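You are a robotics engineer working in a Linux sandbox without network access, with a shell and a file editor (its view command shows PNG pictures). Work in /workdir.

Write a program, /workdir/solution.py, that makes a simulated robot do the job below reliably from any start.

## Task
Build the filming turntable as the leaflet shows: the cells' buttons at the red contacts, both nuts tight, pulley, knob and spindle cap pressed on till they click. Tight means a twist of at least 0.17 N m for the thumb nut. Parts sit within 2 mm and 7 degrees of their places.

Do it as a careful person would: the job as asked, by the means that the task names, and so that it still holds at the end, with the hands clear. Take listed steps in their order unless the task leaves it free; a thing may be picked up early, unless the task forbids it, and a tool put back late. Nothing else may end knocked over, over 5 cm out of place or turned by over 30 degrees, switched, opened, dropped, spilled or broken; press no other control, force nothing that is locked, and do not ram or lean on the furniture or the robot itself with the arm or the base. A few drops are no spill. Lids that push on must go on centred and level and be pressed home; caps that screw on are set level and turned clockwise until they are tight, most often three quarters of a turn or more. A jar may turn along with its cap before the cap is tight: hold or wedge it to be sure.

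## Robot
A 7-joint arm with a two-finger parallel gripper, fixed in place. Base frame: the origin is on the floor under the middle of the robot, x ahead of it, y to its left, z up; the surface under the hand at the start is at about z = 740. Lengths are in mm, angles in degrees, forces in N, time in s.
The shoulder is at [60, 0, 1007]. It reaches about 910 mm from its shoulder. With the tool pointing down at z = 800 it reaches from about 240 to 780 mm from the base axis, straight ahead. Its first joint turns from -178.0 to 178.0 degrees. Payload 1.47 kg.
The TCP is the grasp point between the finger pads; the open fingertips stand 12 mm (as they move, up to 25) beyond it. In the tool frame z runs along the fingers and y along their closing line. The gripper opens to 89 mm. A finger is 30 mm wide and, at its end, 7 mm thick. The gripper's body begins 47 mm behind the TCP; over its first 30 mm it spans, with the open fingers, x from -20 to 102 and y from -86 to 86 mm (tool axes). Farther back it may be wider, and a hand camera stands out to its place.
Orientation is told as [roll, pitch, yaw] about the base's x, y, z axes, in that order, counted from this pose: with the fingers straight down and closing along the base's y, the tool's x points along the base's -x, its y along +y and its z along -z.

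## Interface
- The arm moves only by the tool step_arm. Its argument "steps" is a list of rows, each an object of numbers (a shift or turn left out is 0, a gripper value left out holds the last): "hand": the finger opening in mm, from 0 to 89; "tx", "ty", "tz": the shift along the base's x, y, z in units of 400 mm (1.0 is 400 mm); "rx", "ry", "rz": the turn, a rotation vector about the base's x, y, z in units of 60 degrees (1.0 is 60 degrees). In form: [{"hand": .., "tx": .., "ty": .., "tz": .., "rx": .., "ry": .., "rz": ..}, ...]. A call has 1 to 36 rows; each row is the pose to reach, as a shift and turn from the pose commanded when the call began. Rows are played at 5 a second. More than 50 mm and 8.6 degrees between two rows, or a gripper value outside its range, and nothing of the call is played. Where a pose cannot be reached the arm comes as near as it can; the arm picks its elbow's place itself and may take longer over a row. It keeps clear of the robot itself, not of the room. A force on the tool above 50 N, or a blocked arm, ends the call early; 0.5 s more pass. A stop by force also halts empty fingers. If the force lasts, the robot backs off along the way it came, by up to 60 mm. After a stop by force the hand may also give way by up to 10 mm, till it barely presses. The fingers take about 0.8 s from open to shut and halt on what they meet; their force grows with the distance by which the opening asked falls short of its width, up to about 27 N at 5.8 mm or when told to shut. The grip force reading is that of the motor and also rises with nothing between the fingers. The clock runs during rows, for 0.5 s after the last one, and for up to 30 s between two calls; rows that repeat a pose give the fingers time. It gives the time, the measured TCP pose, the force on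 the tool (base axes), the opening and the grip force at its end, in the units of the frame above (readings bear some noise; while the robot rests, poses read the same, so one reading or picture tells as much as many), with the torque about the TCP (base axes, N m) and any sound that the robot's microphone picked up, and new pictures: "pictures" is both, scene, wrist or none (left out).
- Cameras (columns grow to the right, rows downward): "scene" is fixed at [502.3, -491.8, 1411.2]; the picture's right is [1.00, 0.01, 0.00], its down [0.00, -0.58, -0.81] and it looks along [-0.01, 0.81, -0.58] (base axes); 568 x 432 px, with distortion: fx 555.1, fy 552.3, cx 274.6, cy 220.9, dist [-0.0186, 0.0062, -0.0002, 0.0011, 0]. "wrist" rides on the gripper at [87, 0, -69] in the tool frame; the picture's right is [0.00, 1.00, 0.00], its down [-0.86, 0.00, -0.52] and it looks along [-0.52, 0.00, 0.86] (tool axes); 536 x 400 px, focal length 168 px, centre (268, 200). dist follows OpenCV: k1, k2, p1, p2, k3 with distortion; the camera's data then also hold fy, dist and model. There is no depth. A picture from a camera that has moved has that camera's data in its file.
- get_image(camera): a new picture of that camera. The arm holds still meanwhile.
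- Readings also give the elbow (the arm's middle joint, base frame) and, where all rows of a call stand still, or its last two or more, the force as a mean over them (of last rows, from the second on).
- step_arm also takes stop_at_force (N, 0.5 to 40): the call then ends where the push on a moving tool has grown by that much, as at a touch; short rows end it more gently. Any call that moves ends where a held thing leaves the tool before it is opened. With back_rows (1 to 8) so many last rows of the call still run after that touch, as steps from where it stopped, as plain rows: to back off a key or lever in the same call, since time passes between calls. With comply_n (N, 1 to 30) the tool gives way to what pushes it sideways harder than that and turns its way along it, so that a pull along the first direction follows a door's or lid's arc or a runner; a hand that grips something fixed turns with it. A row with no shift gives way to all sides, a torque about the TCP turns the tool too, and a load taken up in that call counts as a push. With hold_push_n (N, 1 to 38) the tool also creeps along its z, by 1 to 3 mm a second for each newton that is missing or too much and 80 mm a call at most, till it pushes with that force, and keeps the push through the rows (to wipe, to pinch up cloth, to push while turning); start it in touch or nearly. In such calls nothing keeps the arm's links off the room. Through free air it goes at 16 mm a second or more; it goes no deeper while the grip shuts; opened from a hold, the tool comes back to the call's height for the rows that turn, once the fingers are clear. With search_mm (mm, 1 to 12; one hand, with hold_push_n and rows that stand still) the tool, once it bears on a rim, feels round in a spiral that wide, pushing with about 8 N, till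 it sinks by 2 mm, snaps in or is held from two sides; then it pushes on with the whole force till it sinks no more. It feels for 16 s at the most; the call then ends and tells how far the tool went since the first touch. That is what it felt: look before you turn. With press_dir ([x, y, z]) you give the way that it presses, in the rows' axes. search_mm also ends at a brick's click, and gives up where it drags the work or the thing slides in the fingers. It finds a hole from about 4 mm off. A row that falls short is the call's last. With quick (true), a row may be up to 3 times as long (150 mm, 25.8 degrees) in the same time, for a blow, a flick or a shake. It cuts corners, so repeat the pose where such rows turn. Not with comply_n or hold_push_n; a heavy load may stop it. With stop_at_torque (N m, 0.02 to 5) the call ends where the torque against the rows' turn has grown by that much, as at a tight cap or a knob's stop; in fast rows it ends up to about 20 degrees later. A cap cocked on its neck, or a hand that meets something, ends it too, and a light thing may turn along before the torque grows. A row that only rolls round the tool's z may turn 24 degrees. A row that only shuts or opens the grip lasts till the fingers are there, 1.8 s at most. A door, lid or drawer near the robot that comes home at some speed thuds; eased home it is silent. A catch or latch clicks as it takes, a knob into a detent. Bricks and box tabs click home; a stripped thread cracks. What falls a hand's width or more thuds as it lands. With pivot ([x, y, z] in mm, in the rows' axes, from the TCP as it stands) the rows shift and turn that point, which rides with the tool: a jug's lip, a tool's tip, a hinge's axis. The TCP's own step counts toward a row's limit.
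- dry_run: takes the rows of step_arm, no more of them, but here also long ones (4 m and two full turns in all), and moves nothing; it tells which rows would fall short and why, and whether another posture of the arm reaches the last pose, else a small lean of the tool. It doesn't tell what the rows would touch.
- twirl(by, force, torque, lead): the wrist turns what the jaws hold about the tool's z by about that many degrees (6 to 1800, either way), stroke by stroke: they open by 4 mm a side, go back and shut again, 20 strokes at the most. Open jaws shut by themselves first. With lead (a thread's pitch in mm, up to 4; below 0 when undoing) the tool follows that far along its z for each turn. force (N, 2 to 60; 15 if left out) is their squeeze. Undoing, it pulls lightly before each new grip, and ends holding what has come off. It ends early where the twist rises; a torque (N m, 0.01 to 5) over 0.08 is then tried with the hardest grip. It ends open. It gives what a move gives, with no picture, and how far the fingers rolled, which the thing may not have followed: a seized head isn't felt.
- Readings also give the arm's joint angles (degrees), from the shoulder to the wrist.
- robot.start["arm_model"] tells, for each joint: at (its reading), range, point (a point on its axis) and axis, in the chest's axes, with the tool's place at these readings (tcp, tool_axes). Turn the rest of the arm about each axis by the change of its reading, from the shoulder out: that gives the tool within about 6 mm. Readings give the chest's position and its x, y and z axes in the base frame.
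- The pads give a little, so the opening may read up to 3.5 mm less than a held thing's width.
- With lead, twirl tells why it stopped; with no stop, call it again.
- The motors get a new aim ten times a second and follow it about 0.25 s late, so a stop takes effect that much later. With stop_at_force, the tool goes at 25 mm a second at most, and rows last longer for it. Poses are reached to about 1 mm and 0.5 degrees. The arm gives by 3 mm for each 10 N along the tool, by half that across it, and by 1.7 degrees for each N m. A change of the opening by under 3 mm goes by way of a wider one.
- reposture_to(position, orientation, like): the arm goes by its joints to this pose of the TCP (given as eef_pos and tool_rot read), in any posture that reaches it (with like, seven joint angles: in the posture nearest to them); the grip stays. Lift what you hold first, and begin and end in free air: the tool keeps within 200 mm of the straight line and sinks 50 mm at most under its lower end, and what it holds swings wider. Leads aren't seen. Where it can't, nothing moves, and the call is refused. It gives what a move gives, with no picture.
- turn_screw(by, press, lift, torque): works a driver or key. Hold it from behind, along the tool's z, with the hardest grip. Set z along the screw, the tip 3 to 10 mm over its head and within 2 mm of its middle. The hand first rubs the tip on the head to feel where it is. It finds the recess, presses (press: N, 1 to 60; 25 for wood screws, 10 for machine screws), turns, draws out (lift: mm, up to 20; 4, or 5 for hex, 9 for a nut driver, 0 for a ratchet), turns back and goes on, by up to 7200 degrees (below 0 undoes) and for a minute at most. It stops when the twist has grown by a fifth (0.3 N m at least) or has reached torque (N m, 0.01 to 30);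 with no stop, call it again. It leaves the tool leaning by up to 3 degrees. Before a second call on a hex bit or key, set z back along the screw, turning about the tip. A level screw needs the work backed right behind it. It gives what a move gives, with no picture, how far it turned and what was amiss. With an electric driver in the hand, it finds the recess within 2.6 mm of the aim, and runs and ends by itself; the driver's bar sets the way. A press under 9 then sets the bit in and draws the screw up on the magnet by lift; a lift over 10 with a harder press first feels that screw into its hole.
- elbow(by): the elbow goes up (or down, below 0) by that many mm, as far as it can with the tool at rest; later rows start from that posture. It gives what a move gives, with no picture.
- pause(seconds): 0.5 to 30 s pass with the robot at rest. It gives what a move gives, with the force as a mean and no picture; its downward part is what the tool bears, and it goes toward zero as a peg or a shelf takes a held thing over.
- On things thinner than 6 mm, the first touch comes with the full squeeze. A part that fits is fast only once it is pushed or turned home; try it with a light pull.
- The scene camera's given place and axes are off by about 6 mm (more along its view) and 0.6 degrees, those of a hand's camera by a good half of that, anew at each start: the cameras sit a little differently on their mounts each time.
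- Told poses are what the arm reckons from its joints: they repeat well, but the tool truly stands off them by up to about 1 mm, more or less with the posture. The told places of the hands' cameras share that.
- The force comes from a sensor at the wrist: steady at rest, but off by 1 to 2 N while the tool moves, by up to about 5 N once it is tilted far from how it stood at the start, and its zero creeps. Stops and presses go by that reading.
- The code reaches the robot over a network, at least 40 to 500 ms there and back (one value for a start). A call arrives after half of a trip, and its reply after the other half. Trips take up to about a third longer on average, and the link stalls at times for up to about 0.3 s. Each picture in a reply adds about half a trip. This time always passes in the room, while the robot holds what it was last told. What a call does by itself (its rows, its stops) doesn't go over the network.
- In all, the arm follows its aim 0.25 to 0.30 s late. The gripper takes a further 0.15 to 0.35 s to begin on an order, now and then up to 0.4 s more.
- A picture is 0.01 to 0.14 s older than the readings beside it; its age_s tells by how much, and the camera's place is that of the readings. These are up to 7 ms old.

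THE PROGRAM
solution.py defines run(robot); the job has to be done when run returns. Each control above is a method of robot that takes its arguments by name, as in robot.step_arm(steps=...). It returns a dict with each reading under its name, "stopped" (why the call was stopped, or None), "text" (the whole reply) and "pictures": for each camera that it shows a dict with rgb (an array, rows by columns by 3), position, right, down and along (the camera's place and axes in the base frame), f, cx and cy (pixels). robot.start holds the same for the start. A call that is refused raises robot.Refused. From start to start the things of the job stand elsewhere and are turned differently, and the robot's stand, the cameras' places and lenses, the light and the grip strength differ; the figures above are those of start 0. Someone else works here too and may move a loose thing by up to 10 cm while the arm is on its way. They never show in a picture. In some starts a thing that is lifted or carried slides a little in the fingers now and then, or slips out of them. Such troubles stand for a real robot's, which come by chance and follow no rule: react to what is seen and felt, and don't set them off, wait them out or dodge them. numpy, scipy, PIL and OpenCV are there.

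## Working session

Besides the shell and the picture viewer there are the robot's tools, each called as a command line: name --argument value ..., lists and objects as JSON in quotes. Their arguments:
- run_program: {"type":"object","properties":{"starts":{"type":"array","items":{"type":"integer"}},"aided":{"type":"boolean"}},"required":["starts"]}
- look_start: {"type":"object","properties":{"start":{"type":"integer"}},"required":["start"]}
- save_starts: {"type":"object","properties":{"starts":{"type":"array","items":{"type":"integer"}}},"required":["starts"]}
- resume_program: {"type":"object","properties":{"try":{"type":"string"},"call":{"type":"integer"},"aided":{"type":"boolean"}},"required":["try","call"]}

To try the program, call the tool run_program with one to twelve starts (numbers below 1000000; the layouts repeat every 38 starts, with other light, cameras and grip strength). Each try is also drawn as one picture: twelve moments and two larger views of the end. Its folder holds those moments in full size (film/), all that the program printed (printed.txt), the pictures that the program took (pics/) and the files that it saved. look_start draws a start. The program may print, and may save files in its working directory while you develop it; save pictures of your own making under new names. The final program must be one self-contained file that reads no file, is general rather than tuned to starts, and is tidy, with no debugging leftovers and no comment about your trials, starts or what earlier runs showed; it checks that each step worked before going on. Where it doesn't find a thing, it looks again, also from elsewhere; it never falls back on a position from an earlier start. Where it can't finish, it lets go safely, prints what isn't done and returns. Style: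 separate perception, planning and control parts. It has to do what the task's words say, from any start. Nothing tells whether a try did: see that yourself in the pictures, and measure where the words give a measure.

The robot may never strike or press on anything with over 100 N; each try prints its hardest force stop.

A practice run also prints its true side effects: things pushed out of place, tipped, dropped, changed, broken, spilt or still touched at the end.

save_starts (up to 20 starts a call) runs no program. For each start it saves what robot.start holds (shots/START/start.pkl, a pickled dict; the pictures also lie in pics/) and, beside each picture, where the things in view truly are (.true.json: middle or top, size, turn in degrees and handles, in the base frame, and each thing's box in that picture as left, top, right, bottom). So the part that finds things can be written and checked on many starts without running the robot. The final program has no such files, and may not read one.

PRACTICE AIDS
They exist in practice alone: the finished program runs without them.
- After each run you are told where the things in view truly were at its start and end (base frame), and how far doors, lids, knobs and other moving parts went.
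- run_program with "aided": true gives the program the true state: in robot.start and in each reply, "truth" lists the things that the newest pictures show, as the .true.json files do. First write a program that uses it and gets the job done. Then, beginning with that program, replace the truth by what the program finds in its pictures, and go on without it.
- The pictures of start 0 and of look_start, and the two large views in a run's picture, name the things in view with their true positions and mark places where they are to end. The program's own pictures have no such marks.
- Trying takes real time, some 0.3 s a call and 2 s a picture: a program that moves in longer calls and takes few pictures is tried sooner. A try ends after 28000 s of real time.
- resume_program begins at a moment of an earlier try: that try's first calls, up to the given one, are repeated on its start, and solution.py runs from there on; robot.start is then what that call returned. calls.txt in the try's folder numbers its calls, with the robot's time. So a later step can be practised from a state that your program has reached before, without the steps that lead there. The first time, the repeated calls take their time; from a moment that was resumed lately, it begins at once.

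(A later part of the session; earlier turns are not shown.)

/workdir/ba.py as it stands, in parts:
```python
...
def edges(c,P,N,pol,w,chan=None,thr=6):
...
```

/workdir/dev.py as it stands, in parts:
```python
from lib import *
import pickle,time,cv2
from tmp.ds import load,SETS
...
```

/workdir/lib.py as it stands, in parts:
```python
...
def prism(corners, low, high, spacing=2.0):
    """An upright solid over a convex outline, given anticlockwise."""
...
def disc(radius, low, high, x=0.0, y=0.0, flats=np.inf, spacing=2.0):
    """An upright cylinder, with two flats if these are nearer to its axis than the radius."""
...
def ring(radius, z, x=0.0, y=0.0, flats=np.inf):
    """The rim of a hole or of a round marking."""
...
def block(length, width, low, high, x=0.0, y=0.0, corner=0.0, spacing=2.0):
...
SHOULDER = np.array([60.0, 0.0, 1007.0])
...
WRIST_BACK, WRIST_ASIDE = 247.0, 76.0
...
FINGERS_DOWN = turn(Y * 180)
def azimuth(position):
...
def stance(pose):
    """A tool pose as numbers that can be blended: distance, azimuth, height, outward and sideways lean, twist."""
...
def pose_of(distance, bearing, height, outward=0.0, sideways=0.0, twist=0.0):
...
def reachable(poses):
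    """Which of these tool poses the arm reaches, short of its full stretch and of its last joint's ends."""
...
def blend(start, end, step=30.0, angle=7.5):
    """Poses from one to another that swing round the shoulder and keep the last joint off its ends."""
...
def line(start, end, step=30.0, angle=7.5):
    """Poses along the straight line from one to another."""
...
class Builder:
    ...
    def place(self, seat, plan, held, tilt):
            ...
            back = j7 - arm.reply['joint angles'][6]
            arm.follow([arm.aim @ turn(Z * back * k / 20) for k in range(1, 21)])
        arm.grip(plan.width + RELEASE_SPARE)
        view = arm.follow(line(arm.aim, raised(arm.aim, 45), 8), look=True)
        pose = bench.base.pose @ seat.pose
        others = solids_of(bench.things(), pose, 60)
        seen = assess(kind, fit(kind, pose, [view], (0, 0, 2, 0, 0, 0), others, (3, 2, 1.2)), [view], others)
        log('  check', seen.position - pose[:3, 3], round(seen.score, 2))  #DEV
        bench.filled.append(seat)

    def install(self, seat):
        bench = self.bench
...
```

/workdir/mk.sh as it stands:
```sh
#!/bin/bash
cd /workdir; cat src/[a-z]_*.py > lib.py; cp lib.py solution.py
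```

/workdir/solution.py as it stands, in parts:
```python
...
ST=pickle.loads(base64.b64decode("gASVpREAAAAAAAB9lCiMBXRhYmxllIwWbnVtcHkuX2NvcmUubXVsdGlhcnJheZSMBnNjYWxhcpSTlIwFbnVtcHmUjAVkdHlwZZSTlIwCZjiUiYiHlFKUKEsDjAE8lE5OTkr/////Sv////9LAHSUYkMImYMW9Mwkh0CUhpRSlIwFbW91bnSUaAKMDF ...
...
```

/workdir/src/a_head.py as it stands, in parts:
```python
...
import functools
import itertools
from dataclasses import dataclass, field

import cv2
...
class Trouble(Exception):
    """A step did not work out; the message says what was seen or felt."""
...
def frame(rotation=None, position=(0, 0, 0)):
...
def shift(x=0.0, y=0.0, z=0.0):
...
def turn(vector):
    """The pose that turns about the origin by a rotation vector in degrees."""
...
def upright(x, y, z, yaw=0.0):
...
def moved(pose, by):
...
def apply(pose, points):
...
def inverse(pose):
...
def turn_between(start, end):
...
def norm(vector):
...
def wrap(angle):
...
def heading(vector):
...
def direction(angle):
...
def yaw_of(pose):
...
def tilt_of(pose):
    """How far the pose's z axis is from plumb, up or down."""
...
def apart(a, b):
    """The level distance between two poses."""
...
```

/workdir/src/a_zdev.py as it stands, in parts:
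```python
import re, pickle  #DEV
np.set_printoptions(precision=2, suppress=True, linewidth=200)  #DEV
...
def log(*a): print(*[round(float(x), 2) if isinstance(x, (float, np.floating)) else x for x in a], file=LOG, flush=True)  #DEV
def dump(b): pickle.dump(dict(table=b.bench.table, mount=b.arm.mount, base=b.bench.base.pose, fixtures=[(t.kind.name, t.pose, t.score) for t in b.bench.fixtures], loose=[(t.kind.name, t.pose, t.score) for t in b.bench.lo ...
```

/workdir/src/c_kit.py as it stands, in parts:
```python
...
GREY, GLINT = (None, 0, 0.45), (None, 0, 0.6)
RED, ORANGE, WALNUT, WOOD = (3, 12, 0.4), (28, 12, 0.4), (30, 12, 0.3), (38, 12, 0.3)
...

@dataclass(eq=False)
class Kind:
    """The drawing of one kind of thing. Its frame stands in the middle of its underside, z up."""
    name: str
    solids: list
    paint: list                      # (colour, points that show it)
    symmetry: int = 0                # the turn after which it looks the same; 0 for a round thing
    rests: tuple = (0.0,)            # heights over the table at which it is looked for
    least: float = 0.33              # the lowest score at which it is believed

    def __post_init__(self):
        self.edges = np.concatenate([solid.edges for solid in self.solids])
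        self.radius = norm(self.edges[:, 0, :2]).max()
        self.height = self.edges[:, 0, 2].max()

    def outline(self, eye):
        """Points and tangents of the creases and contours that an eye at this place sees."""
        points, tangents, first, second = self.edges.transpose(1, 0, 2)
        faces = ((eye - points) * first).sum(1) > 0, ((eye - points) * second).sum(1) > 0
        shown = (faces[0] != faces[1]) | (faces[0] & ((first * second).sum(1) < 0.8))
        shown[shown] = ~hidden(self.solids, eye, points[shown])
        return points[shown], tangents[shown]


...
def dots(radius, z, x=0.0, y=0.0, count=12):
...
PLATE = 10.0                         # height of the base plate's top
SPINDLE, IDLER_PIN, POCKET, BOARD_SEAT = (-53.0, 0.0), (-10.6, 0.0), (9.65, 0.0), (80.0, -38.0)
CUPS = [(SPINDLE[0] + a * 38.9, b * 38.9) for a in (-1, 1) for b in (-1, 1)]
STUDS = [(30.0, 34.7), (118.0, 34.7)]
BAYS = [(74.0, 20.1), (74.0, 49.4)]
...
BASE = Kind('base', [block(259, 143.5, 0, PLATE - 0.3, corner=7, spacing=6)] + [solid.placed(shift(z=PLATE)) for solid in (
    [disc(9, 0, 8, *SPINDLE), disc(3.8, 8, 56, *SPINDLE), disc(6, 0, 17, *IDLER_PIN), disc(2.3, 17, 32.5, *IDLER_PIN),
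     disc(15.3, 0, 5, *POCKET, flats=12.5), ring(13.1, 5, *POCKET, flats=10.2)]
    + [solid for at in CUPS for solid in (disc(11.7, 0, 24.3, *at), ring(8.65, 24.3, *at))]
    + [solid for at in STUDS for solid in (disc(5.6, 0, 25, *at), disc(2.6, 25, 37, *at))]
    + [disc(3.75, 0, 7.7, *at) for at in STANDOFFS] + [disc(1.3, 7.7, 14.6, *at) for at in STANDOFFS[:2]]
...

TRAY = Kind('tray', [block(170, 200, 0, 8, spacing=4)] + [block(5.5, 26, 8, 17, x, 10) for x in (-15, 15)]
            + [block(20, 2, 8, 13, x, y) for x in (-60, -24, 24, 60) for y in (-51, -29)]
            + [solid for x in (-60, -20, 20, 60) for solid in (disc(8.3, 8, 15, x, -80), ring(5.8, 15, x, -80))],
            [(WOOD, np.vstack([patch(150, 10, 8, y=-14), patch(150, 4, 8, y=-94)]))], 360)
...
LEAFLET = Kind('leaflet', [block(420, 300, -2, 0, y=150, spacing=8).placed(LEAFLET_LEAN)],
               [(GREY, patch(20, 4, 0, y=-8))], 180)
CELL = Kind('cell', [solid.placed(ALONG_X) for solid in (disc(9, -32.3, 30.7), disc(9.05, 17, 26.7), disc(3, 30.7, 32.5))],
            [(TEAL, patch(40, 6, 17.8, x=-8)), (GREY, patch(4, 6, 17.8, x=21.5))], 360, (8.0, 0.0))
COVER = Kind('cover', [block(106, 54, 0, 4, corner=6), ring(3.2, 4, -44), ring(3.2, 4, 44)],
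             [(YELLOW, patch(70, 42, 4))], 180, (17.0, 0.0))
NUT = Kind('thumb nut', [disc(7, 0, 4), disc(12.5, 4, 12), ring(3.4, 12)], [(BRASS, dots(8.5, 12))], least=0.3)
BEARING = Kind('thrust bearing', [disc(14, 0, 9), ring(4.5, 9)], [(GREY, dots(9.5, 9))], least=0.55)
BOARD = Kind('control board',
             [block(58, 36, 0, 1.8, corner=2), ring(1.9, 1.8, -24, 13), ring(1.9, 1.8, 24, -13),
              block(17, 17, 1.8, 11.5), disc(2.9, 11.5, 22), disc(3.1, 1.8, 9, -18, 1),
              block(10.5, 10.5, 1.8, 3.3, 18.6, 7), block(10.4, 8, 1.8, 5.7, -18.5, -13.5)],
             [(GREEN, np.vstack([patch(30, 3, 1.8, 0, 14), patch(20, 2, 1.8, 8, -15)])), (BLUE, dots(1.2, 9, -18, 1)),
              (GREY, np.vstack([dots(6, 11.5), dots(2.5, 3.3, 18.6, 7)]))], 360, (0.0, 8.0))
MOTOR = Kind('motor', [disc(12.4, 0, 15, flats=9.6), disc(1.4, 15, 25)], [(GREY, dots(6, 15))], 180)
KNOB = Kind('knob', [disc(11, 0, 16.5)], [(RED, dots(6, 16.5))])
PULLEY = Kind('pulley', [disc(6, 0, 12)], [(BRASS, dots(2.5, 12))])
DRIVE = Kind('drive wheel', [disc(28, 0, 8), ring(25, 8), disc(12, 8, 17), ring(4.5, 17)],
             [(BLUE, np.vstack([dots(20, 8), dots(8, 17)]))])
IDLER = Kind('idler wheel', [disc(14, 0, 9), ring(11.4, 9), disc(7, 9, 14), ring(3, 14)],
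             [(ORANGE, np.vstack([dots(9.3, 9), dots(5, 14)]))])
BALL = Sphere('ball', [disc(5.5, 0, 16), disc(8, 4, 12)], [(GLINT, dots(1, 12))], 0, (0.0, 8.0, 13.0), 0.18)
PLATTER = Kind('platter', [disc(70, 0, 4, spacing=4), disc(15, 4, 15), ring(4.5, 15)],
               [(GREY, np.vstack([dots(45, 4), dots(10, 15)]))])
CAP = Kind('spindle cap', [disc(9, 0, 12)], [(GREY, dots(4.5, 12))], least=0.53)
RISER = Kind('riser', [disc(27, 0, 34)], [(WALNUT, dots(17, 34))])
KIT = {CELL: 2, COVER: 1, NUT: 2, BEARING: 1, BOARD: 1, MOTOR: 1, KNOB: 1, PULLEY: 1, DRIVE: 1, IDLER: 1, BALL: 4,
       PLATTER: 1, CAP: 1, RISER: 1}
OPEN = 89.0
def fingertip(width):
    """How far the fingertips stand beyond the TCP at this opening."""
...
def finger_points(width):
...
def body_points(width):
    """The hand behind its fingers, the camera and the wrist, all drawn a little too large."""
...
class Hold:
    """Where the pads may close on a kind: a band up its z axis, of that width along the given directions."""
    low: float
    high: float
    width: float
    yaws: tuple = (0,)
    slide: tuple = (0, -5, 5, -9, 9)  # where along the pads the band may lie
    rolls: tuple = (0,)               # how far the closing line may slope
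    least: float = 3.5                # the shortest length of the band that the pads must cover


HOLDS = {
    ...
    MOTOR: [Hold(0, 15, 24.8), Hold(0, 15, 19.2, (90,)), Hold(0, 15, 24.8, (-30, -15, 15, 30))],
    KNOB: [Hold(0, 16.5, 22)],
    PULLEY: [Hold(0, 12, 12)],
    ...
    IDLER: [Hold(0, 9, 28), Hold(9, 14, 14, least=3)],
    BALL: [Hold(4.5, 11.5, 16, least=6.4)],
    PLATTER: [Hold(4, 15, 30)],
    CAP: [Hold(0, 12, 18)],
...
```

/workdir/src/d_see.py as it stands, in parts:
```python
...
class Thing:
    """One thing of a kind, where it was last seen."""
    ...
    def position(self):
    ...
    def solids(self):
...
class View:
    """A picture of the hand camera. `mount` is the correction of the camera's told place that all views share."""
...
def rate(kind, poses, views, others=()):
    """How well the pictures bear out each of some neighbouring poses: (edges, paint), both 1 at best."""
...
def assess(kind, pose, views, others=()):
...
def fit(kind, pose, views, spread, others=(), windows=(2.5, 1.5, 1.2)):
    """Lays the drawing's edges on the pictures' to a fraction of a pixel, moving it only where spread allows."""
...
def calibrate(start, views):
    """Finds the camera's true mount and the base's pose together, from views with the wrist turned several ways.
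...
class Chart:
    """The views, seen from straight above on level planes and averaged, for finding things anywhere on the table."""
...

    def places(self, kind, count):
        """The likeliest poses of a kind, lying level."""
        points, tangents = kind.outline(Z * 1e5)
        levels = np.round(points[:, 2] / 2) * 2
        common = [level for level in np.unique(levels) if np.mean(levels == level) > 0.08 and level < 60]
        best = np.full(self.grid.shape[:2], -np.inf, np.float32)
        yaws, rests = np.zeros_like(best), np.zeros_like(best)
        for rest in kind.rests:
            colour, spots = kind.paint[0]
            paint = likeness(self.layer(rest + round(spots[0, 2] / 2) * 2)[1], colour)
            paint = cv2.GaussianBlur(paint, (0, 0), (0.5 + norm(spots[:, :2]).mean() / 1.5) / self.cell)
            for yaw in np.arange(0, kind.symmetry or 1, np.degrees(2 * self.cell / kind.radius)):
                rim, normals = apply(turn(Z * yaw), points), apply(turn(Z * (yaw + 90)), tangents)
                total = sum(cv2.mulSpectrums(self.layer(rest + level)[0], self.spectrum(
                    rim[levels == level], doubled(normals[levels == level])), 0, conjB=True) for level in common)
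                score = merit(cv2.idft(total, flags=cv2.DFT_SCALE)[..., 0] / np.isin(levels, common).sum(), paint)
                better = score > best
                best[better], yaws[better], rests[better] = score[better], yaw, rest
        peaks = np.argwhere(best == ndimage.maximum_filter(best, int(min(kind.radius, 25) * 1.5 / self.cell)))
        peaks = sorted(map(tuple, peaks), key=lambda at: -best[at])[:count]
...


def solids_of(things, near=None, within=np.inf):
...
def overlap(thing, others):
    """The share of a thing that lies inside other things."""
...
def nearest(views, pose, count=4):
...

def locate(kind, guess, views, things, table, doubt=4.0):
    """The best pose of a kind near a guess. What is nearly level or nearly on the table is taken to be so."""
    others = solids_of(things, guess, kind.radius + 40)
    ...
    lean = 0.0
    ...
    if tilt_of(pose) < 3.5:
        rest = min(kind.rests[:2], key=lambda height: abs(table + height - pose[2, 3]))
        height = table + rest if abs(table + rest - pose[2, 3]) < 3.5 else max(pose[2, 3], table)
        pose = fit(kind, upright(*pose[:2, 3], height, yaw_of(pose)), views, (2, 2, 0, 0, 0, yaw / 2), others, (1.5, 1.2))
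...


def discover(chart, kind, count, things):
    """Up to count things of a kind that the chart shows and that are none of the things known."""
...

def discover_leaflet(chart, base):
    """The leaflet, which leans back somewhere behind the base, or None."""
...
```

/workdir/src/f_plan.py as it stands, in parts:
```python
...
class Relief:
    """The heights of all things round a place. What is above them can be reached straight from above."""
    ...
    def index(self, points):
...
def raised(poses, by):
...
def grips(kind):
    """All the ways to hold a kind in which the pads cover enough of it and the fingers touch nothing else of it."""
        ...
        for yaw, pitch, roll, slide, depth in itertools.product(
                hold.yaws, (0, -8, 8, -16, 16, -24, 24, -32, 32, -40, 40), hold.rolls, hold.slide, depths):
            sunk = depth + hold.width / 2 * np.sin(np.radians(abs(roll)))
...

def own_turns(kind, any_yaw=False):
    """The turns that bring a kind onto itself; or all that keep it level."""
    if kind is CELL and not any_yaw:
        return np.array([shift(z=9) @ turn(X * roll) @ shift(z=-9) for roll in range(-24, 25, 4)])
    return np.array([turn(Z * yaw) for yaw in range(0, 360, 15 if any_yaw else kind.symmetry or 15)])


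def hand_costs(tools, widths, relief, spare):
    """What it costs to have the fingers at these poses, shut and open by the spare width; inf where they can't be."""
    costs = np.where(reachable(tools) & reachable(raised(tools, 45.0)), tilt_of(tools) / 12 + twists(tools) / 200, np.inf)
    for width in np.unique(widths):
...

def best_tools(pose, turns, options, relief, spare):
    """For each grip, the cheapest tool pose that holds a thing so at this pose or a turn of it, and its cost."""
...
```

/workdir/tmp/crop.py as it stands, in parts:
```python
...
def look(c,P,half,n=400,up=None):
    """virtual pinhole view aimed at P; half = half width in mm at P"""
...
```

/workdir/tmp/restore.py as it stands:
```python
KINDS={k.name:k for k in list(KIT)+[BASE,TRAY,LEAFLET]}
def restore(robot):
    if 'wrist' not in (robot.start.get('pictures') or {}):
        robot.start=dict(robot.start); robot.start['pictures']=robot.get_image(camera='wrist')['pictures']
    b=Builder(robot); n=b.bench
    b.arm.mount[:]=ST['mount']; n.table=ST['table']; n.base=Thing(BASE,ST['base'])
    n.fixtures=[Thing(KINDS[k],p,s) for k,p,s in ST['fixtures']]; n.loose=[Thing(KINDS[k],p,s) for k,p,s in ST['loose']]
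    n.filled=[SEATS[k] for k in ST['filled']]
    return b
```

View /workdir/tmp/o.png

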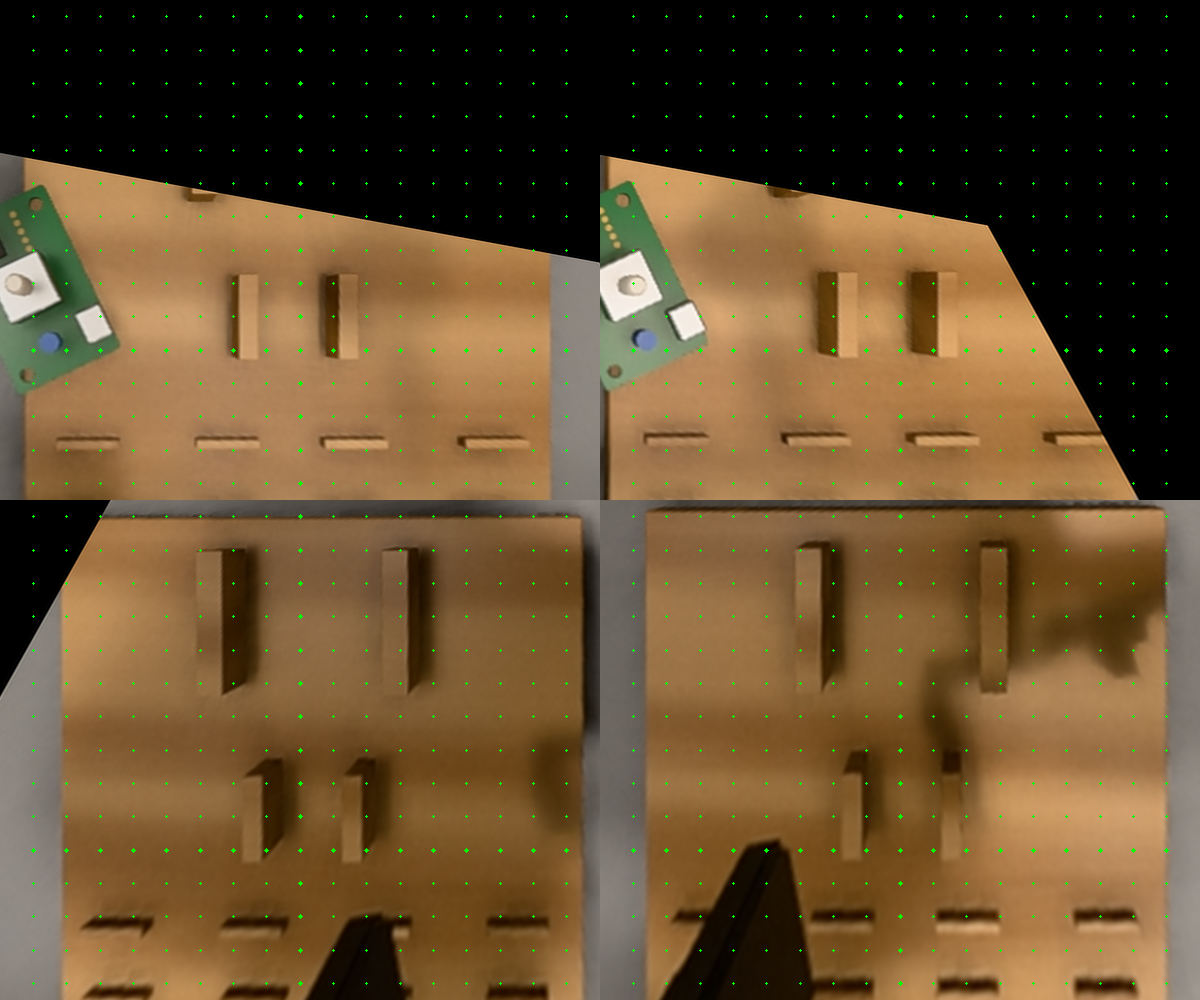

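```bash
cd /workdir && cp -r src tmp/src_old1 && python - <<'E'
import re
def sub(p,a,b):
    s=open(p).read(); assert a in s,(p,a); open(p,'w').write(s.replace(a,b))
p='src/c_kit.py'
sub(p,"TRAY = Kind('tray', [block(170, 200, 0, 8, spacing=4)] + [block(5.5, 26, 8, 17, x, 10) for x in (-15, 15)]",
 "TRAY = Kind('tray', [block(170, 200, 0, 8, spacing=4)] + [block(5.5, 26, 8, 17, x, 10) for x in (-15, 15)]\n            + [block(8, 43, 8, 17, x, 68.5, spacing=8) for x in (-28, 28)]")
sub(p,"MOTOR = Kind('motor', [disc(12.4, 0, 15, flats=9.6), disc(1.4, 15, 25)], [(GREY, dots(6, 15))], 180)",
 "MOTOR = Kind('motor', [prism(12.4 * direction(np.ravel(np.linspace(40, 140, 5) + [[0], [180]]))[:, :2], 0, 15.6),\n                       disc(1.2, 15.6, 25)], [(GREY, dots(6, 15.6))], 180)")
sub(p,"KNOB = Kind('knob', [disc(11, 0, 16.5)], [(RED, dots(6, 16.5))])","KNOB = Kind('knob', [disc(10.8, 0, 15)], [(RED, dots(6, 15))])")
sub(p,"[disc(70, 0, 4, spacing=4), disc(15, 4, 15), ring(4.5, 15)]","[disc(70, 0, 4, spacing=4), disc(17, 4, 15), ring(4.5, 15)]")
sub(p,"PLATTER: [Hold(4, 15, 30)]","PLATTER: [Hold(4, 15, 34)]")
sub(p,"KNOB: [Hold(0, 16.5, 22)]","KNOB: [Hold(0, 14, 22)]")
sub(p,"    least: float = 3.5                # the shortest length of the band that the pads must cover\n",
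 "    least: float = 3.5                # the shortest length of the band that the pads must cover\n    pitches: tuple = (0, -8, 8, -16, 16, -24, 24, -32, 32, -40, 40)\n")
sub(p,"BALL: [Hold(4.5, 11.5, 16, least=6.4)]","BALL: [Hold(4.5, 11.5, 16, slide=(0, -4, 4, -8, 8, -10.5, 10.5), least=6.4, pitches=(0,))]")
s=open(p).read(); s=s[:s.index("@dataclass\nclass Seat")]+'''@dataclass(eq=False)
class Seat:
    """Where a kind belongs, in the base's frame, and how far above that it can first touch something."""
    kind: Kind
    pose: np.ndarray
    entry: float


def seats(kind, places, height, entry):
    return [Seat(kind, shift(*at, PLATE + height), entry) for at in places]


# The leaflet's steps, in its order.
STEPS = [seats(CELL, BAYS, 4, 14), seats(COVER, [(74, 34.7)], 25, 12), seats(NUT, STUDS, 29, 8),
         seats(BEARING, [SPINDLE], 8, 48.5), seats(BOARD, [BOARD_SEAT], 8, 7), seats(MOTOR, [POCKET], 0.5, 5),
         seats(KNOB, [BOARD_SEAT], 21, 9), seats(PULLEY, [POCKET], 17, 8.5),
         seats(DRIVE, [SPINDLE], 17, 39.5), seats(IDLER, [IDLER_PIN], 17, 15.5), seats(BALL, CUPS, 18, 7),
         seats(PLATTER, [SPINDLE], 33.5, 23), seats(CAP, [SPINDLE], 49, 7.5), seats(RISER, [SPINDLE], 38.5, 23)]
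SEATS = sum(STEPS, [])
SNAPPING = (CELL, KNOB, PULLEY, CAP)
BALL_FALL = 4.0                      # the fingers do not fit into a cup, so a ball is let go this far above its seat
NUT_LEAD = 1.0
'''
open(p,'w').write(s)

p='src/d_see.py'
sub(p,'''    def places(self, kind, count):
        """The likeliest poses of a kind, lying level."""''','''    def places(self, kind, count, extra_rests=()):
        """The likeliest poses of a kind, lying level."""''')
sub(p,"        for rest in kind.rests:\n            colour","        for rest in kind.rests + extra_rests:\n            colour")
sub(p,'''        rest = min(kind.rests[:2], key=lambda height: abs(table + height - pose[2, 3]))
''','''        rest = min((floor_under(pose, things), kind.rests[0]), key=lambda height: abs(table + height - pose[2, 3]))
''')
sub(p,"def locate(kind,",'''def floor_under(pose, things):
    """The height over the table of the base's plate or the tray's board, if one of them is under this pose."""
    for thing in things:
        if thing.kind in (BASE, TRAY):
            slab = thing.kind.solids[0].edges[:, 0]
            if (np.abs(apply(inverse(thing.pose), pose[:3, 3])[:2]) < slab.max(0)[:2]).all():
                return slab[:, 2].max()
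    return 0.0


def locate(kind,''')
s=open(p).read(); a=s.index("def discover(chart"); b=s.index("def discover_leaflet")
s=s[:a]+'''def discover(chart, kind, count, things, refuted=(), lenience=1.0, extra_rests=()):
    """Up to count things of a kind that the chart shows and that are neither known nor refuted."""
    leaflets = [inverse(thing.pose) for thing in things if thing.kind is LEAFLET]
    tried = []
    for pose in chart.places(kind, count + 25, extra_rests):
        views = nearest(chart.views, pose)
        printed = any(abs(x) < 215 and y > 0 for x, y, _ in (apply(leaflet, pose[:3, 3]) for leaflet in leaflets))
        false = any(thing.kind is kind and apart(thing.pose, pose) < 8 for thing in refuted)
        if views and not (printed or false) and len(tried) < count + 3 and overlap(Thing(kind, pose), things) < 0.5:
            tried.append(locate(kind, pose, views, things, chart.table))
    found = []
    for thing in sorted(tried, key=lambda each: -each.score):
        if len(found) < count and thing.score > kind.least * lenience and overlap(thing, things + found) < 0.25:
            found.append(thing)
    return found


def in_hand(kind, held, view):
    """A held thing's pose in the tool frame, after any slide down and any swing about the closing line."""
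    pose = view.tool @ held
    pivot = view.tool @ shift(held[0, 3], 0, fingertip(view.width) - 4)
    slides = np.arange(-10, 2.1, 0.5)
    best, best_score = pose, -np.inf
    for swing in range(-28, 29, 4):
        poses = np.array([moved(pivot @ turn(Y * swing) @ inverse(pivot) @ pose, Z * slide) for slide in slides])
        scores = rate(kind, poses[::-1], [view])[0][::-1] - 0.008 * np.abs(slides) - 0.08 * bool(swing) - 0.002 * abs(swing)
        if scores.max() > best_score:
            best, best_score = poses[scores.argmax()], scores.max()
    return inverse(view.tool) @ best, best_score


'''+s[b:]
open(p,'w').write(s)

p='src/f_plan.py'
s=open(p).read()
s=s.replace("hold.yaws, (0, -8, 8, -16, 16, -24, 24, -32, 32, -40, 40), hold.rolls","hold.yaws, hold.pitches, hold.rolls")
a=s.index("def own_turns"); b=s.index("def hand_costs")
s=s[:a]+'''def own_turns(kind, any_yaw=False):
    """The turns that bring a kind onto itself; or all that keep it level."""
    yaws = range(0, 360, 15 if any_yaw else kind.symmetry or 15)
    axis, angles = {CELL: (X, range(-24, 25, 4)), BALL: (Y, range(-48, 49, 8))}.get(kind, (X, [0]))
    middle = shift(z=kind.height / 2)
    return np.array([middle @ turn(Z * yaw) @ turn(axis * angle) @ inverse(middle) for angle in angles for yaw in yaws])


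'''+s[b:]
s=s.replace("reachable(raised(tools, 45.0))","reachable(raised(tools, 55.0))")
a=s.index("def best_tools")
s=s[:a]+'''def best_tools(pose, turns, options, relief, spare, sweep=0):
    """For each grip, the cheapest tool pose that holds a thing so at this pose or a turn of it, and its cost.

    With a sweep, the hand must be able to go on clockwise through that many of the turns."""
    tools = pose @ turns[None] @ np.array([grip.tool for grip in options])[:, None]
    widths = np.repeat([grip.width for grip in options], len(turns))
    costs = hand_costs(tools.reshape(-1, 4, 4), widths, relief, spare).reshape(len(options), -1)
    costs = np.max([np.roll(costs, k, 1) for k in range(sweep + 1)], 0)
    return tools[np.arange(len(options)), costs.argmin(1)], costs.min(1)


PICK_SPARE, RELEASE_SPARE = 8.0, 4.5
NUT_STROKE = 90


@dataclass
class Transfer:
    """How a thing is taken and put: the tool's poses in its frame where it lies and where it goes."""
    take: np.ndarray
    put: np.ndarray
    width: float
    cost: float


def plan_transfer(thing, goal, others, table, exact=True):
    """The best grip that suits both where a thing lies and its goal, or None.

    An exact transfer ends at a seat; any other leaves the thing level, turned any way."""
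    kind = thing.kind
    here, there = Relief(others, table, thing.position), Relief(others, table, goal[:3, 3])
    options = sorted((grip for grip in grips(kind) if not (exact and kind is BOARD and grip.rank)),
                     key=lambda grip: grip.cost)
    sweep = NUT_STROKE // 15 if exact and kind is NUT else 0
    best = None
    for first in range(0, len(options), 40):
        some = options[first:first + 40]
        if best and best.cost < some[0].cost + 1:
            break
        takes, take_costs = best_tools(thing.pose, own_turns(kind), some, here, PICK_SPARE)
        if np.isfinite(take_costs).any():
            puts, put_costs = best_tools(goal, own_turns(kind, not exact), some, there, RELEASE_SPARE, sweep)
            costs = take_costs + put_costs + [grip.cost for grip in some]
            k = costs.argmin()
            if costs[k] < (best.cost if best else np.inf):
                best = Transfer(inverse(thing.pose) @ takes[k], inverse(goal) @ puts[k], some[k].width, costs[k])
    return best


HOOK_WIDTH = 78.0


def plan_hook(cover, others, table):
    """A tool pose with the open fingers' corners behind the cover's far edge and the way to draw it in, or None."""
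    away = cover.pose[:3, 1] * np.sign(cover.pose[:3, 1] @ direction(azimuth(cover.position)))
    tools = []
    for lean, gap in itertools.product(range(8, 57, 4), (4, 6)):
        corner = cover.position + away * (27 + gap + 6 * np.tan(np.radians(lean))) - Z * 2
        tools.append(shift(*corner) @ turn(Z * heading(away)) @ turn(Y * (180 - lean)) @ turn(Z * 180)
                     @ shift(15, 0, -fingertip(HOOK_WIDTH)))
    tools = np.array(tools)
    costs = hand_costs(tools, np.full(len(tools), HOOK_WIDTH), Relief(others + [cover], table, cover.position), 0.0)
    return (tools[costs.argmin()], -away) if np.isfinite(costs.min()) else None


def free_spots(kind, things, ground, table, near):
    """Poses on the bare table and in easy reach where a kind can wait, the best first."""
    relief = Relief(things, table, ground.mean(0), 600.0, 3.0)
    room = ndimage.distance_transform_edt(relief.heights <= table) * relief.cell - kind.radius
    hull = cv2.convexHull(ground[:, :2].astype(np.float32))
    spots = []
    for distance, bearing in itertools.product(range(330, 640, 15), np.arange(-50, 50, 2.0) + azimuth(ground.mean(0))):
        point = pose_of(distance, bearing, table)[:3, 3]
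        if cv2.pointPolygonTest(hull, tuple(point[:2]), True) > kind.radius / 2 + 10:
            spare = room[tuple(np.clip(relief.index(point), 0, len(room) - 1))]
            if spare > 8:
                spots.append((norm(point - near) / 30 - min(spare, 40), shift(*point)))
    return [pose for _, pose in sorted(spots, key=lambda spot: spot[0])]


def within_reach(pose):
    """The pose, drawn in toward the shoulder as far as need be."""
    inward = -direction(azimuth(pose[:3, 3]))
    return next((moved(pose, inward * by) for by in range(0, 150, 3) if reachable(moved(pose, inward * by))), pose)


def safe_height(poses, things, table, width, load):
    """The height of the TCP at which hand and load clear all things, small unknown ones too, at all these poses."""
    poses = np.array(poses)
    relief = Relief(things, table + 20, poses[:, :3, 3].mean(0), apart(poses[0], poses[-1]) / 2 + 450, 3.0)
    points = np.concatenate([finger_points(width)[::3], body_points(width), load])
    return (poses[:, 2, 3] + 11 - relief.gap(poses, points, 10.0)).max()


def route(start, end, things, table, width, load):
    """Poses from start to end: straight up, across above all things and straight down, with a rest at each corner."""
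    height = max(safe_height([start] + blend(start, end, 8.0, 4.0), things, table, width, load), min(start[2, 3], end[2, 3]))
    first, last = (within_reach(raised(pose, max(0.0, height - pose[2, 3]))) for pose in (start, end))
    up = line(start, first, 20.0) + [first] if first[2, 3] > start[2, 3] + 1 else []
    down = [last] * 2 + line(last, end, 15.0) if last[2, 3] > end[2, 3] + 1 else [end]
    return up + [within_reach(pose) for pose in blend(first, last, 42.0)] + down


def viewpoint(target, things, table, camera, start, height, aside):
    """A free tool pose, not far from the start, from which the camera looks down on the target."""
    relief = Relief(things, table + 22, target, 400.0, 3.0)
    bearing = azimuth(target)
    poses, costs = [], []
    for lean, twist, up, back in itertools.product((0, 12, 24, 36), range(-120, 121, 30), (0, 25, 55, 90), (0, 35, 70, 110)):
        tool = pose_of(0.0, bearing, 0.0, lean, 0.0, twist)
        eye = target - direction(bearing) * back + direction(bearing + 90) * aside + Z * (height + up)
        tool = moved(tool, eye - (tool @ camera)[:3, 3])
        x, y, z = apply(inverse(tool @ camera), target)
        if abs(x) < 0.9 * z and -0.7 * z < y < 0.05 * z:
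            poses.append(tool)
            costs.append(up / 25 + back / 25 + lean / 30 + abs(twist - stance(start)[5]) / 150)
    poses = np.array(poses)
    fine = reachable(poses) & (relief.gap(poses, np.concatenate([finger_points(OPEN), body_points(OPEN)]), 9.0) > 8)
    if not fine.any():
        raise Trouble('there is no room to look at a place')
    return poses[np.argmin(np.where(fine, costs, np.inf))]
'''
open(p,'w').write(s)
E
cat > src/g_arm.py <<'E'


# ======================================================================================================================
# Control
# ======================================================================================================================

class Arm:
    """Plays poses on the robot and keeps its latest readings. `aim` is the pose that the robot was last told."""

    def __init__(self, robot):
        self.robot = robot
        self.mount = np.eye(4)
        self.sounds = []
        self.read(robot.start)
        self.aim = self.pose
        self.camera = inverse(self.pose) @ self.view().told

    def read(self, reply):
        self.reply = reply
        rotation = Rotation.from_euler('xyz', reply['tool_rot'], degrees=True).as_matrix()
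        self.pose = frame(rotation @ FINGERS_DOWN[:3, :3], reply['eef_pos'])
        self.width = reply['gripper_width']
        self.force = np.array(reply['ft_force'])
        self.torque = np.array(reply['torque'])
        self.stopped = reply['stopped']
        self.sounds += re.findall(r'snap|click|pop|crack', ' '.join(re.findall(r'heard:.*', reply['text'])))
        log('    ', reply['time'], self.pose[:3, 3], 'w', self.width, 'F', self.force, 'T', self.torque, (self.stopped or '')[:70], *re.findall(r'(?im)^.*(?:heard|reach|went).*$', reply['text']))  #DEV

    def call(self, control, **arguments):
        try:
            self.read(getattr(self.robot, control)(**arguments))
        except self.robot.Refused as refusal:
            raise Trouble(f'the robot refused a move: {refusal}') from refusal

    def view(self):
        return View(self.reply['pictures']['wrist'], self.pose, self.width, self.mount)

    def rows(self, poses, hands):
        rows = []
        for pose, hand in zip(poses, hands if isinstance(hands, list) else [hands] * len(poses)):
            values = np.concatenate([(pose[:3, 3] - self.aim[:3, 3]) / 400, turn_between(self.aim, pose) / 60])
            rows.append(dict(zip(('tx', 'ty', 'tz', 'rx', 'ry', 'rz'), values.tolist())))
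            if hand is not None:
                rows[-1]['hand'] = float(np.clip(hand, 0, OPEN))
        return rows

    def play(self, poses, hands=None, **options):
        """One call of step_arm. Where it did not play out, the aim is worked out from the reading."""
        self.call('step_arm', steps=self.rows(poses, hands), **options)
        if self.stopped and "on the row's line" in self.stopped:
            path = np.array([pose for a, b in zip([self.aim] + poses, poses) for pose in line(a, b, 0.1, 0.3)])
            self.aim = path[np.argmin(norm(path[:, :3, 3] - self.pose[:3, 3]) + 50 * norm(path[:, :3, 0] - self.pose[:3, 0]))]
        elif self.stopped or 'out of reach' in self.reply['text']:
            self.aim = self.pose
        else:
            self.aim = poses[-1]

    def follow(self, poses, hand=None, look=False):
        """Plays any number of poses through free air; returns the view from the last if asked to look."""
        poses = poses + poses[-1:] * 2
        while poses:
            count = 1
            while count < min(len(poses), 36) and norm(turn_between(self.aim, poses[count])) < 160:
                count += 1
            now, poses = poses[:count], poses[count:]
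            self.play(now, hand, **({'pictures': 'wrist'} if look and not poses else {}))
            if self.stopped:
                raise Trouble('the arm was ' + self.stopped)
            miss = norm(self.pose[:3, 3] - now[-1][:3, 3])
            if miss > 25:
                raise Trouble('the arm fell short of a pose')
        if miss > 1.8:
            log('  resync', miss)  #DEV
            self.aim = self.pose
        return self.view() if look else None

    def feel(self, goal, force, step):
        """Goes straight to a pose in rows of that step, unless it is pushed back by that force; says whether it was."""
        poses = line(self.aim, goal, max(step, norm(goal[:3, 3] - self.aim[:3, 3]) / 34))
        self.play(poses + poses[-1:], stop_at_force=force)
        return bool(self.stopped)

    def rise(self, by):
        self.follow(line(self.aim, within_reach(raised(self.aim, by)), 7.0))

    def grip(self, hand):
        self.play([self.aim] * 2, hand)

    def search(self, force, width):
        """Feels round for the way down and pushes on, then takes the push off again."""
        self.play([self.aim] * 5, hold_push_n=force, search_mm=width, press_dir=[0, 0, -1])
        if not self.stopped:
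            self.play(line(self.aim, raised(self.aim, 0.6 * max(self.force[2], 0)), 3.0))
        self.aim = self.pose

    def unwind(self):
        """Turns the last joint away from its ends."""
        self.follow(line(self.aim, self.aim @ turn(Z * -0.3 * self.reply['joint angles'][6])))

    def raise_elbow(self):
        """Brings the elbow back over the line from the shoulder to the wrist if it has drifted aside."""
        side = direction(azimuth(apply(self.pose, -Z * WRIST_BACK)) + 90)
        if abs((self.reply['elbow'] - SHOULDER) @ side) > 70:
            self.call('elbow', by=150)
E
cat > src/h_job.py <<'E'


# ======================================================================================================================
# The job
# ======================================================================================================================

SEARCH_ORDER = (PLATTER, RISER, DRIVE, COVER, CELL, BOARD, IDLER, KNOB, NUT, BEARING, CAP, PULLEY, MOTOR, BALL)
TABLE_GUESS = 740.0
NO_LOAD = np.zeros((0, 3))

# Tours of the camera over the table: its height, and its places to the right of the base and beyond it.
TOURS = [(230, [(-330, -190), (-165, -190), (0, -190), (165, -190), (330, -190),
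                (400, -10), (230, -10), (60, -10), (-130, -10), (-320, -10)]),
         (185, [(-400, -80), (-400, -250), (-250, -290), (-90, -260), (80, -290), (240, -260), (410, -290), (490, -130),
                (470, 40), (320, -100), (300, 70), (150, -100), (150, 50), (0, -110), (-30, 50), (-170, -110),
                (-220, 50), (-400, 70)])]


class Bench:
    """What is known of the things on the table, and the looks that keep it up to date."""

    def __init__(self, arm):
        self.arm = arm
        self.table = TABLE_GUESS
        self.base = None
        self.fixtures, self.loose, self.filled = [], [], []
        self.refuted = []            # sightings that a close look or a grip has disproved
        self.ground = NO_LOAD        # points that are known to be on the table
        self.base_views = []         # the latest close views of the base

    def things(self, without=None):
        fitted = [Thing(seat.kind, self.base.pose @ seat.pose) for seat in self.filled]
        return [thing for thing in [self.base] + self.fixtures + fitted + self.loose if thing not in (None, without)]

    def go(self, pose, hand=None, look=False, load=NO_LOAD):
        self.arm.raise_elbow()
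        width = max(hand or 0, self.arm.width)
        return self.arm.follow(route(self.arm.aim, pose, self.things(), self.table, width, load), hand, look)

    def hover(self, pose, least, hand=None, load=NO_LOAD):
        """Goes above a pose, by that much at least and clear of all things, and returns the view from there."""
        height = safe_height([pose], self.things(), self.table, hand or self.arm.width, load)
        return self.go(within_reach(raised(pose, max(least, height - pose[2, 3]))), hand, True, load)

    def look_at(self, place, height=135.0):
        """Two views of a place from above."""
        return [self.go(viewpoint(place, self.things(), self.table, self.arm.camera, self.arm.aim, height, side * height / 4),
                        OPEN, True) for side in (-1, 1)]

    def find_base(self):
        for bearing in (40, 0, 75, -35):
            above = pose_of(430, bearing, self.table + 270, 22)
            views = [self.go(above, OPEN, True)]
            chart = Chart(views, self.table, SHOULDER + 580 * direction(bearing), 450, 3.0)
            tried = [assess(BASE, search(BASE, pose, views, (6, 6, 10, 0, 0, 3)), views) for pose in chart.places(BASE, 3)]
            base = max(tried, key=lambda thing: thing.score)
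            if base.score > BASE.least:
                self.base = Thing(BASE, upright(*base.position[:2], self.table, yaw_of(base.pose)))
                return views[0]
        raise Trouble('the base is not to be seen')

    def set_up(self):
        """Finds the base, feels its height and calibrates the camera on it."""
        self.arm.mount[:] = np.eye(4)
        overview = self.find_base()
        distance, bearing = stance(self.base.pose)[:2]
        views = [self.go(pose_of(distance - 75, bearing, self.table + 95, twist=twist), OPEN, True)
                 for twist in (-140, -70, 0, 70, 140)]
        self.base = calibrate(self.base.pose, views + [overview])
        if min(assess(BASE, self.base.pose, [view]).score for view in views) < 0.25:
            raise Trouble('the views of the base do not agree')
        spot = stance(self.base.pose @ shift(25, -45))
        lean = max(0.0, (spot[0] - 690) / 4)
        pads = shift(-15 * np.sign(lean), 0, fingertip(4))
        above = pose_of(*spot[:2], self.table + PLATE + 12, lean) @ inverse(pads)
        self.go(above, 4)
        if not self.arm.feel(raised(above, -30), 4, 1.0):
            raise Trouble('the base is not felt where it is seen')
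        self.table = self.base.pose[2, 3] = (self.arm.pose @ pads)[2, 3] - PLATE
        self.base, self.base_views = calibrate(self.base.pose, views + [overview]), views[1:4]
        log('table', self.table, 'base', self.base.position, yaw_of(self.base.pose), self.base.score, 'mount', self.arm.mount[:3, 3], [round(assess(BASE, self.base.pose, [v]).score, 2) for v in views])  #DEV

    def tour(self, height, stations):
        bearing = azimuth(self.base.position)
        views = []
        for along, across in stations:
            eye = self.base.position + direction(bearing - 90) * along + direction(bearing) * across
            pose = pose_of(max(norm((eye - SHOULDER)[:2]) - 50, 280), azimuth(eye), self.table + height - 97, 25)
            pose[2, 3] = max(pose[2, 3], safe_height([pose], self.things(), self.table, OPEN, NO_LOAD))
            views.append(self.go(within_reach(pose), OPEN, True))
        return views

    def survey(self, tour=TOURS[0]):
        """Looks over the whole table, drops the things that are gone and adds those that were not known."""
        views = self.tour(*tour)
        coarse = Chart(views, self.table, self.base.position, 560, 3.0)
        if not any(thing.kind is LEAFLET for thing in self.fixtures):
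            self.fixtures += [thing for thing in [discover_leaflet(coarse, self.base)] if thing and thing.score > LEAFLET.least]
        if not any(thing.kind is TRAY for thing in self.fixtures):
            self.fixtures += discover(coarse, TRAY, 1, self.things())
        log('  fixtures', [(t.kind.name, t.position, round(t.score, 2)) for t in self.fixtures])  #DEV
        for thing in list(self.loose):
            near = nearest(views, thing.pose)
            if len(near) > 1 and locate(thing.kind, thing.pose, near, self.things(thing), self.table).score < thing.kind.least / 2:
                log('  gone', thing.kind.name)  #DEV
                self.loose.remove(thing)
        chart = Chart(views, self.table, self.base.position, 600)
        self.look_for_missing(chart)
        sure = [thing for thing in self.things() if thing.kind in (BASE, TRAY) or thing.score > 0.6]
        self.ground = np.concatenate([self.ground] + [apply(thing.pose, thing.kind.edges[::20, 0]) for thing in sure])
        return chart

    def missing(self, kind):
        return KIT[kind] - sum(thing.kind is kind for thing in self.things())

    def look_for_missing(self, chart, kinds=SEARCH_ORDER, **options):
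        for kind in kinds:
            if self.missing(kind) > 0:
                found = discover(chart, kind, self.missing(kind), self.things(), self.refuted, **options)
                self.loose += found
                log('  found', kind.name, self.missing(kind), [(t.position, round(t.score, 2), round(tilt_of(t.pose))) for t in found])  #DEV

    def look_round(self, kind, places):
        """Looks for a thing that was moved or has fallen near one of these places."""
        for place in places:
            if self.missing(kind) > 0:
                place = np.append(place[:2], self.table)
                chart = Chart(self.look_at(place, 190.0), self.table, place, 180)
                self.look_for_missing(chart, [kind], extra_rests=(9.0,))

    def refute(self, thing):
        self.loose.remove(thing)
        self.refuted.append(thing)

    def inspect(self, target):
        """Takes two close looks at a loose thing and brings it and its neighbours up to date."""
        place = apply(target.pose, Z * target.kind.height / 2)
        views = self.look_at(place)
        for thing in list(self.loose):
            if thing is target or (apart(thing.pose, target.pose) < 50 + target.kind.radius + thing.kind.radius
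                                   and len(nearest(views, thing.pose)) == 2):
                seen = locate(thing.kind, thing.pose, views, self.things(thing), self.table, 6.0)
                log('  seen', thing.kind.name, seen.position, seen.position - thing.position, round(seen.score, 2), round(tilt_of(seen.pose)))  #DEV
                if seen.score > 0.8 * thing.kind.least:
                    thing.pose, thing.score = seen.pose, seen.score
                elif thing is target:
                    self.loose.remove(thing)
        self.look_for_missing(Chart(views, self.table, place, 130))
        return views

    def refit_base(self, views, extra):
        """Follows the base, which slides a little under the work."""
        others = solids_of([thing for thing in self.things() if thing.kind in KIT] + [extra], self.base.pose, 150)
        pose = search(BASE, self.base.pose, views, (4, 4, 0, 0, 0, 2), others, 4, 120)
        pose = fit(BASE, pose, views, (2, 2, 2, 0, 0, 1), others)
        log('  base', pose[:3, 3] - self.base.position, round(wrap(yaw_of(pose) - yaw_of(self.base.pose)), 2), [round(assess(BASE, pose, [v], others).score, 2) for v in views])  #DEV
        self.base.pose = upright(*pose[:2, 3], self.table, yaw_of(pose))

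    def examine(self, seat):
        """Looks at a seat and returns what it holds, in the seat's frame."""
        kind = seat.kind
        views = self.base_views = self.look_at(apply(self.base.pose @ seat.pose, Z * kind.height / 2))
        self.refit_base(views, Thing(kind, self.base.pose @ seat.pose))
        home = self.base.pose @ seat.pose
        others = solids_of(self.things(), home, 80)
        yaw = 3.0 * bool(kind.symmetry)
        pose = fit(kind, search(kind, home, views, (2, 2, 4, 0, 0, yaw), others, 4, 150), views, (2, 2, 2, 0, 0, yaw), others)
        seen = assess(kind, pose, views, others)
        log('  examined', apply(inverse(home), pose[:3, 3]), round(yaw_of(inverse(home) @ pose), 1), 'score', round(seen.score, 2), 'nominal', round(assess(kind, home, views, others).score, 2))  #DEV
        return Thing(kind, inverse(home) @ pose, seen.score)


class Lost(Trouble):
    """A held thing has left the fingers."""


class Builder:
    """Takes the parts to their seats, checks each and puts right what went wrong."""

    def __init__(self, robot):
        self.arm = Arm(robot)
        self.bench = Bench(self.arm)
        self.load = None             # the thing in the hand, with its pose in the tool frame
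        self.load_width = 0.0
        self.trail = []              # the places that the load has passed

    # Finding

    def fetch(self, kind):
        """A loose thing of the kind that a close look confirms, and the views of it."""
        bench = self.bench
        hunts = self.hunts(kind)
        for _ in range(14):
            known = [thing for thing in bench.loose if thing.kind is kind]
            if not known:
                if not next(hunts, False):
                    break
                continue
            thing = max(known, key=lambda each: each.score)
            views = bench.inspect(thing)
            if thing in bench.loose:
                return thing, views
            log('  not there', thing.position)  #DEV
            bench.refuted.append(thing)
            bench.look_round(kind, [thing.position])
        raise Trouble(f'the {kind.name} is not to be found')

    def hunts(self, kind):
        """Ever wider looks for a kind; yields after each."""
        bench = self.bench
        for thing in [thing for thing in bench.loose if tilt_of(thing.pose) > 3.5]:
            place = thing.position
            self.move_aside(thing)
            bench.look_round(kind, [place])
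            yield True
        for tour in TOURS[::-1]:
            chart = bench.survey(tour)
            yield True
            for _ in range(3):
                bench.look_for_missing(chart, [kind], lenience=0.4, extra_rests=(9.0,))
                yield True
            bench.refuted.clear()

    # Taking and carrying

    def load_points(self):
        return apply(self.load.pose, self.load.kind.edges[::5, 0])

    def check_load(self):
        self.trail.append(self.arm.pose[:3, 3])
        if self.arm.width < self.load_width - 3:
            raise Lost(f'the {self.load.kind.name} has left the fingers')

    def pick(self, thing, plan, views):
        arm, bench, kind = self.arm, self.bench, thing.kind
        view = bench.hover(thing.pose @ plan.take, 28, min(plan.width + PICK_SPARE + 14, OPEN))
        others = solids_of(bench.things(thing), thing.pose, 80)
        spread = (1, 1, 0, 0, 0, 1 * bool(kind.symmetry))
        log('  last look', np.round(rate(kind, thing.pose[None], [view], others), 2).ravel())  #DEV
        thing.pose = fit(kind, thing.pose, views + [view], spread, others, (1.5, 1.2))
        take = thing.pose @ plan.take
        arm.follow(line(arm.aim, within_reach(raised(take, arm.aim[2, 3] - take[2, 3])), 10.0), plan.width + PICK_SPARE)
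        if arm.feel(take, 4, 2.5) and arm.pose[2, 3] > take[2, 3] + 2:
            raise Trouble(f'the fingers met something above the {kind.name}')
        arm.grip(0)
        error = (inverse(arm.pose) @ thing.pose)[:3, 3] - inverse(plan.take)[:3, 3]
        log('  gripped', error, 'width', arm.width, plan.width)  #DEV
        if not -2.2 < arm.width - plan.width < 1.6:
            arm.grip(plan.width + PICK_SPARE)
            bench.loose.remove(thing)
            self.trail = [thing.position]
            raise Trouble(f'the fingers did not close on the {kind.name} as they should')
        bench.loose.remove(thing)
        self.load, self.load_width = Thing(kind, shift(*error * (1, 0, 1)) @ inverse(plan.put)), arm.width
        self.trail = []
        arm.rise(20)
        self.check_load()

    def carry(self, goal, least):
        """Brings the load above its goal and looks how it now lies in the fingers; returns the view."""
        view = self.bench.hover(goal @ inverse(self.load.pose), least, None, self.load_points())
        self.check_load()
        held, score = in_hand(self.load.kind, self.load.pose, view)
        log('  in hand', (held - self.load.pose)[:3, 3], turn_between(self.load.pose, held), round(score, 2))  #DEV
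        if score > 0.25:
            self.load.pose = held
        return view

    def release(self):
        self.check_load()
        self.arm.grip(self.load_width + RELEASE_SPARE + 0.5)
        self.load = None
        self.arm.rise(35)

    def put_down(self, goal):
        """Sets the load on the table."""
        self.carry(goal, 20)
        tool = goal @ inverse(self.load.pose)
        self.arm.feel(raised(tool, 10), 4, 4.0) or self.arm.feel(raised(tool, -8), 3, 1.0)
        kind = self.load.kind
        self.release()
        self.bench.loose.append(Thing(kind, goal, 1.0))

    def move_aside(self, thing, depth=2):
        """Puts a thing level on a free spot in easy reach, after clearing away what hinders that."""
        bench = self.bench
        log('  move aside', thing.kind.name)  #DEV
        for _ in range(3):
            views = bench.inspect(thing)
            if thing not in bench.loose:
                return
            spots = free_spots(thing.kind, bench.things(), bench.ground, bench.table, thing.position)[:40:13]
            for spot in spots * (not self.burdens(thing)):
                plan = plan_transfer(thing, spot, bench.things(thing), bench.table, False)
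                if plan:
                    self.pick(thing, plan, views)
                    return self.put_down(spot @ plan.put @ inverse(self.facing(plan, spot)))
            hindrance = self.hindrance(thing, spots[0], False) if spots and depth else None
            if not hindrance:
                break
            self.move_aside(hindrance, depth - 1)
        raise Trouble(f'the {thing.kind.name} cannot be taken where it lies')

    def burdens(self, thing):
        """The loose things that lie on a thing."""
        relief = Relief([thing], -np.inf, thing.position, 160.0)
        return [other for other in self.bench.loose if other is not thing and other.position[2] > thing.position[2] + 2
                and relief.gap(other.pose[None], other.kind.edges[:, 0], 0.0)[0] < 8]

    def hindrance(self, thing, goal, exact):
        """The loose thing that has to go first for a thing to be taken to a goal, or None if that would not help."""
        bench = self.bench
        burdens = self.burdens(thing)
        if burdens:
            return burdens[0]
        near = sorted((other for other in bench.loose if other is not thing),
                      key=lambda other: min(apart(other.pose, thing.pose), apart(other.pose, goal)) - other.kind.radius)[:4]
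        for gone in [[other] for other in near] + [near]:
            if plan_transfer(thing, goal, [other for other in bench.things(thing) if other not in gone], bench.table, exact):
                return gone[0]
        return None

    def draw_in(self, cover, goal):
        """Slides the cover along the tray's rails toward the robot, till it can be gripped."""
        arm, bench = self.arm, self.bench
        hook = plan_hook(cover, bench.things(cover), bench.table)
        if not hook:
            raise Trouble('the cover is out of reach')
        tool, way = hook
        fixed = [thing for thing in bench.things() if thing not in bench.loose]
        plans = {by: plan_transfer(Thing(COVER, moved(cover.pose, way * by)), goal, fixed, bench.table) for by in range(12, 70, 8)}
        by = min(plans, key=lambda each: plans[each].cost if plans[each] else 100 - each / 10)
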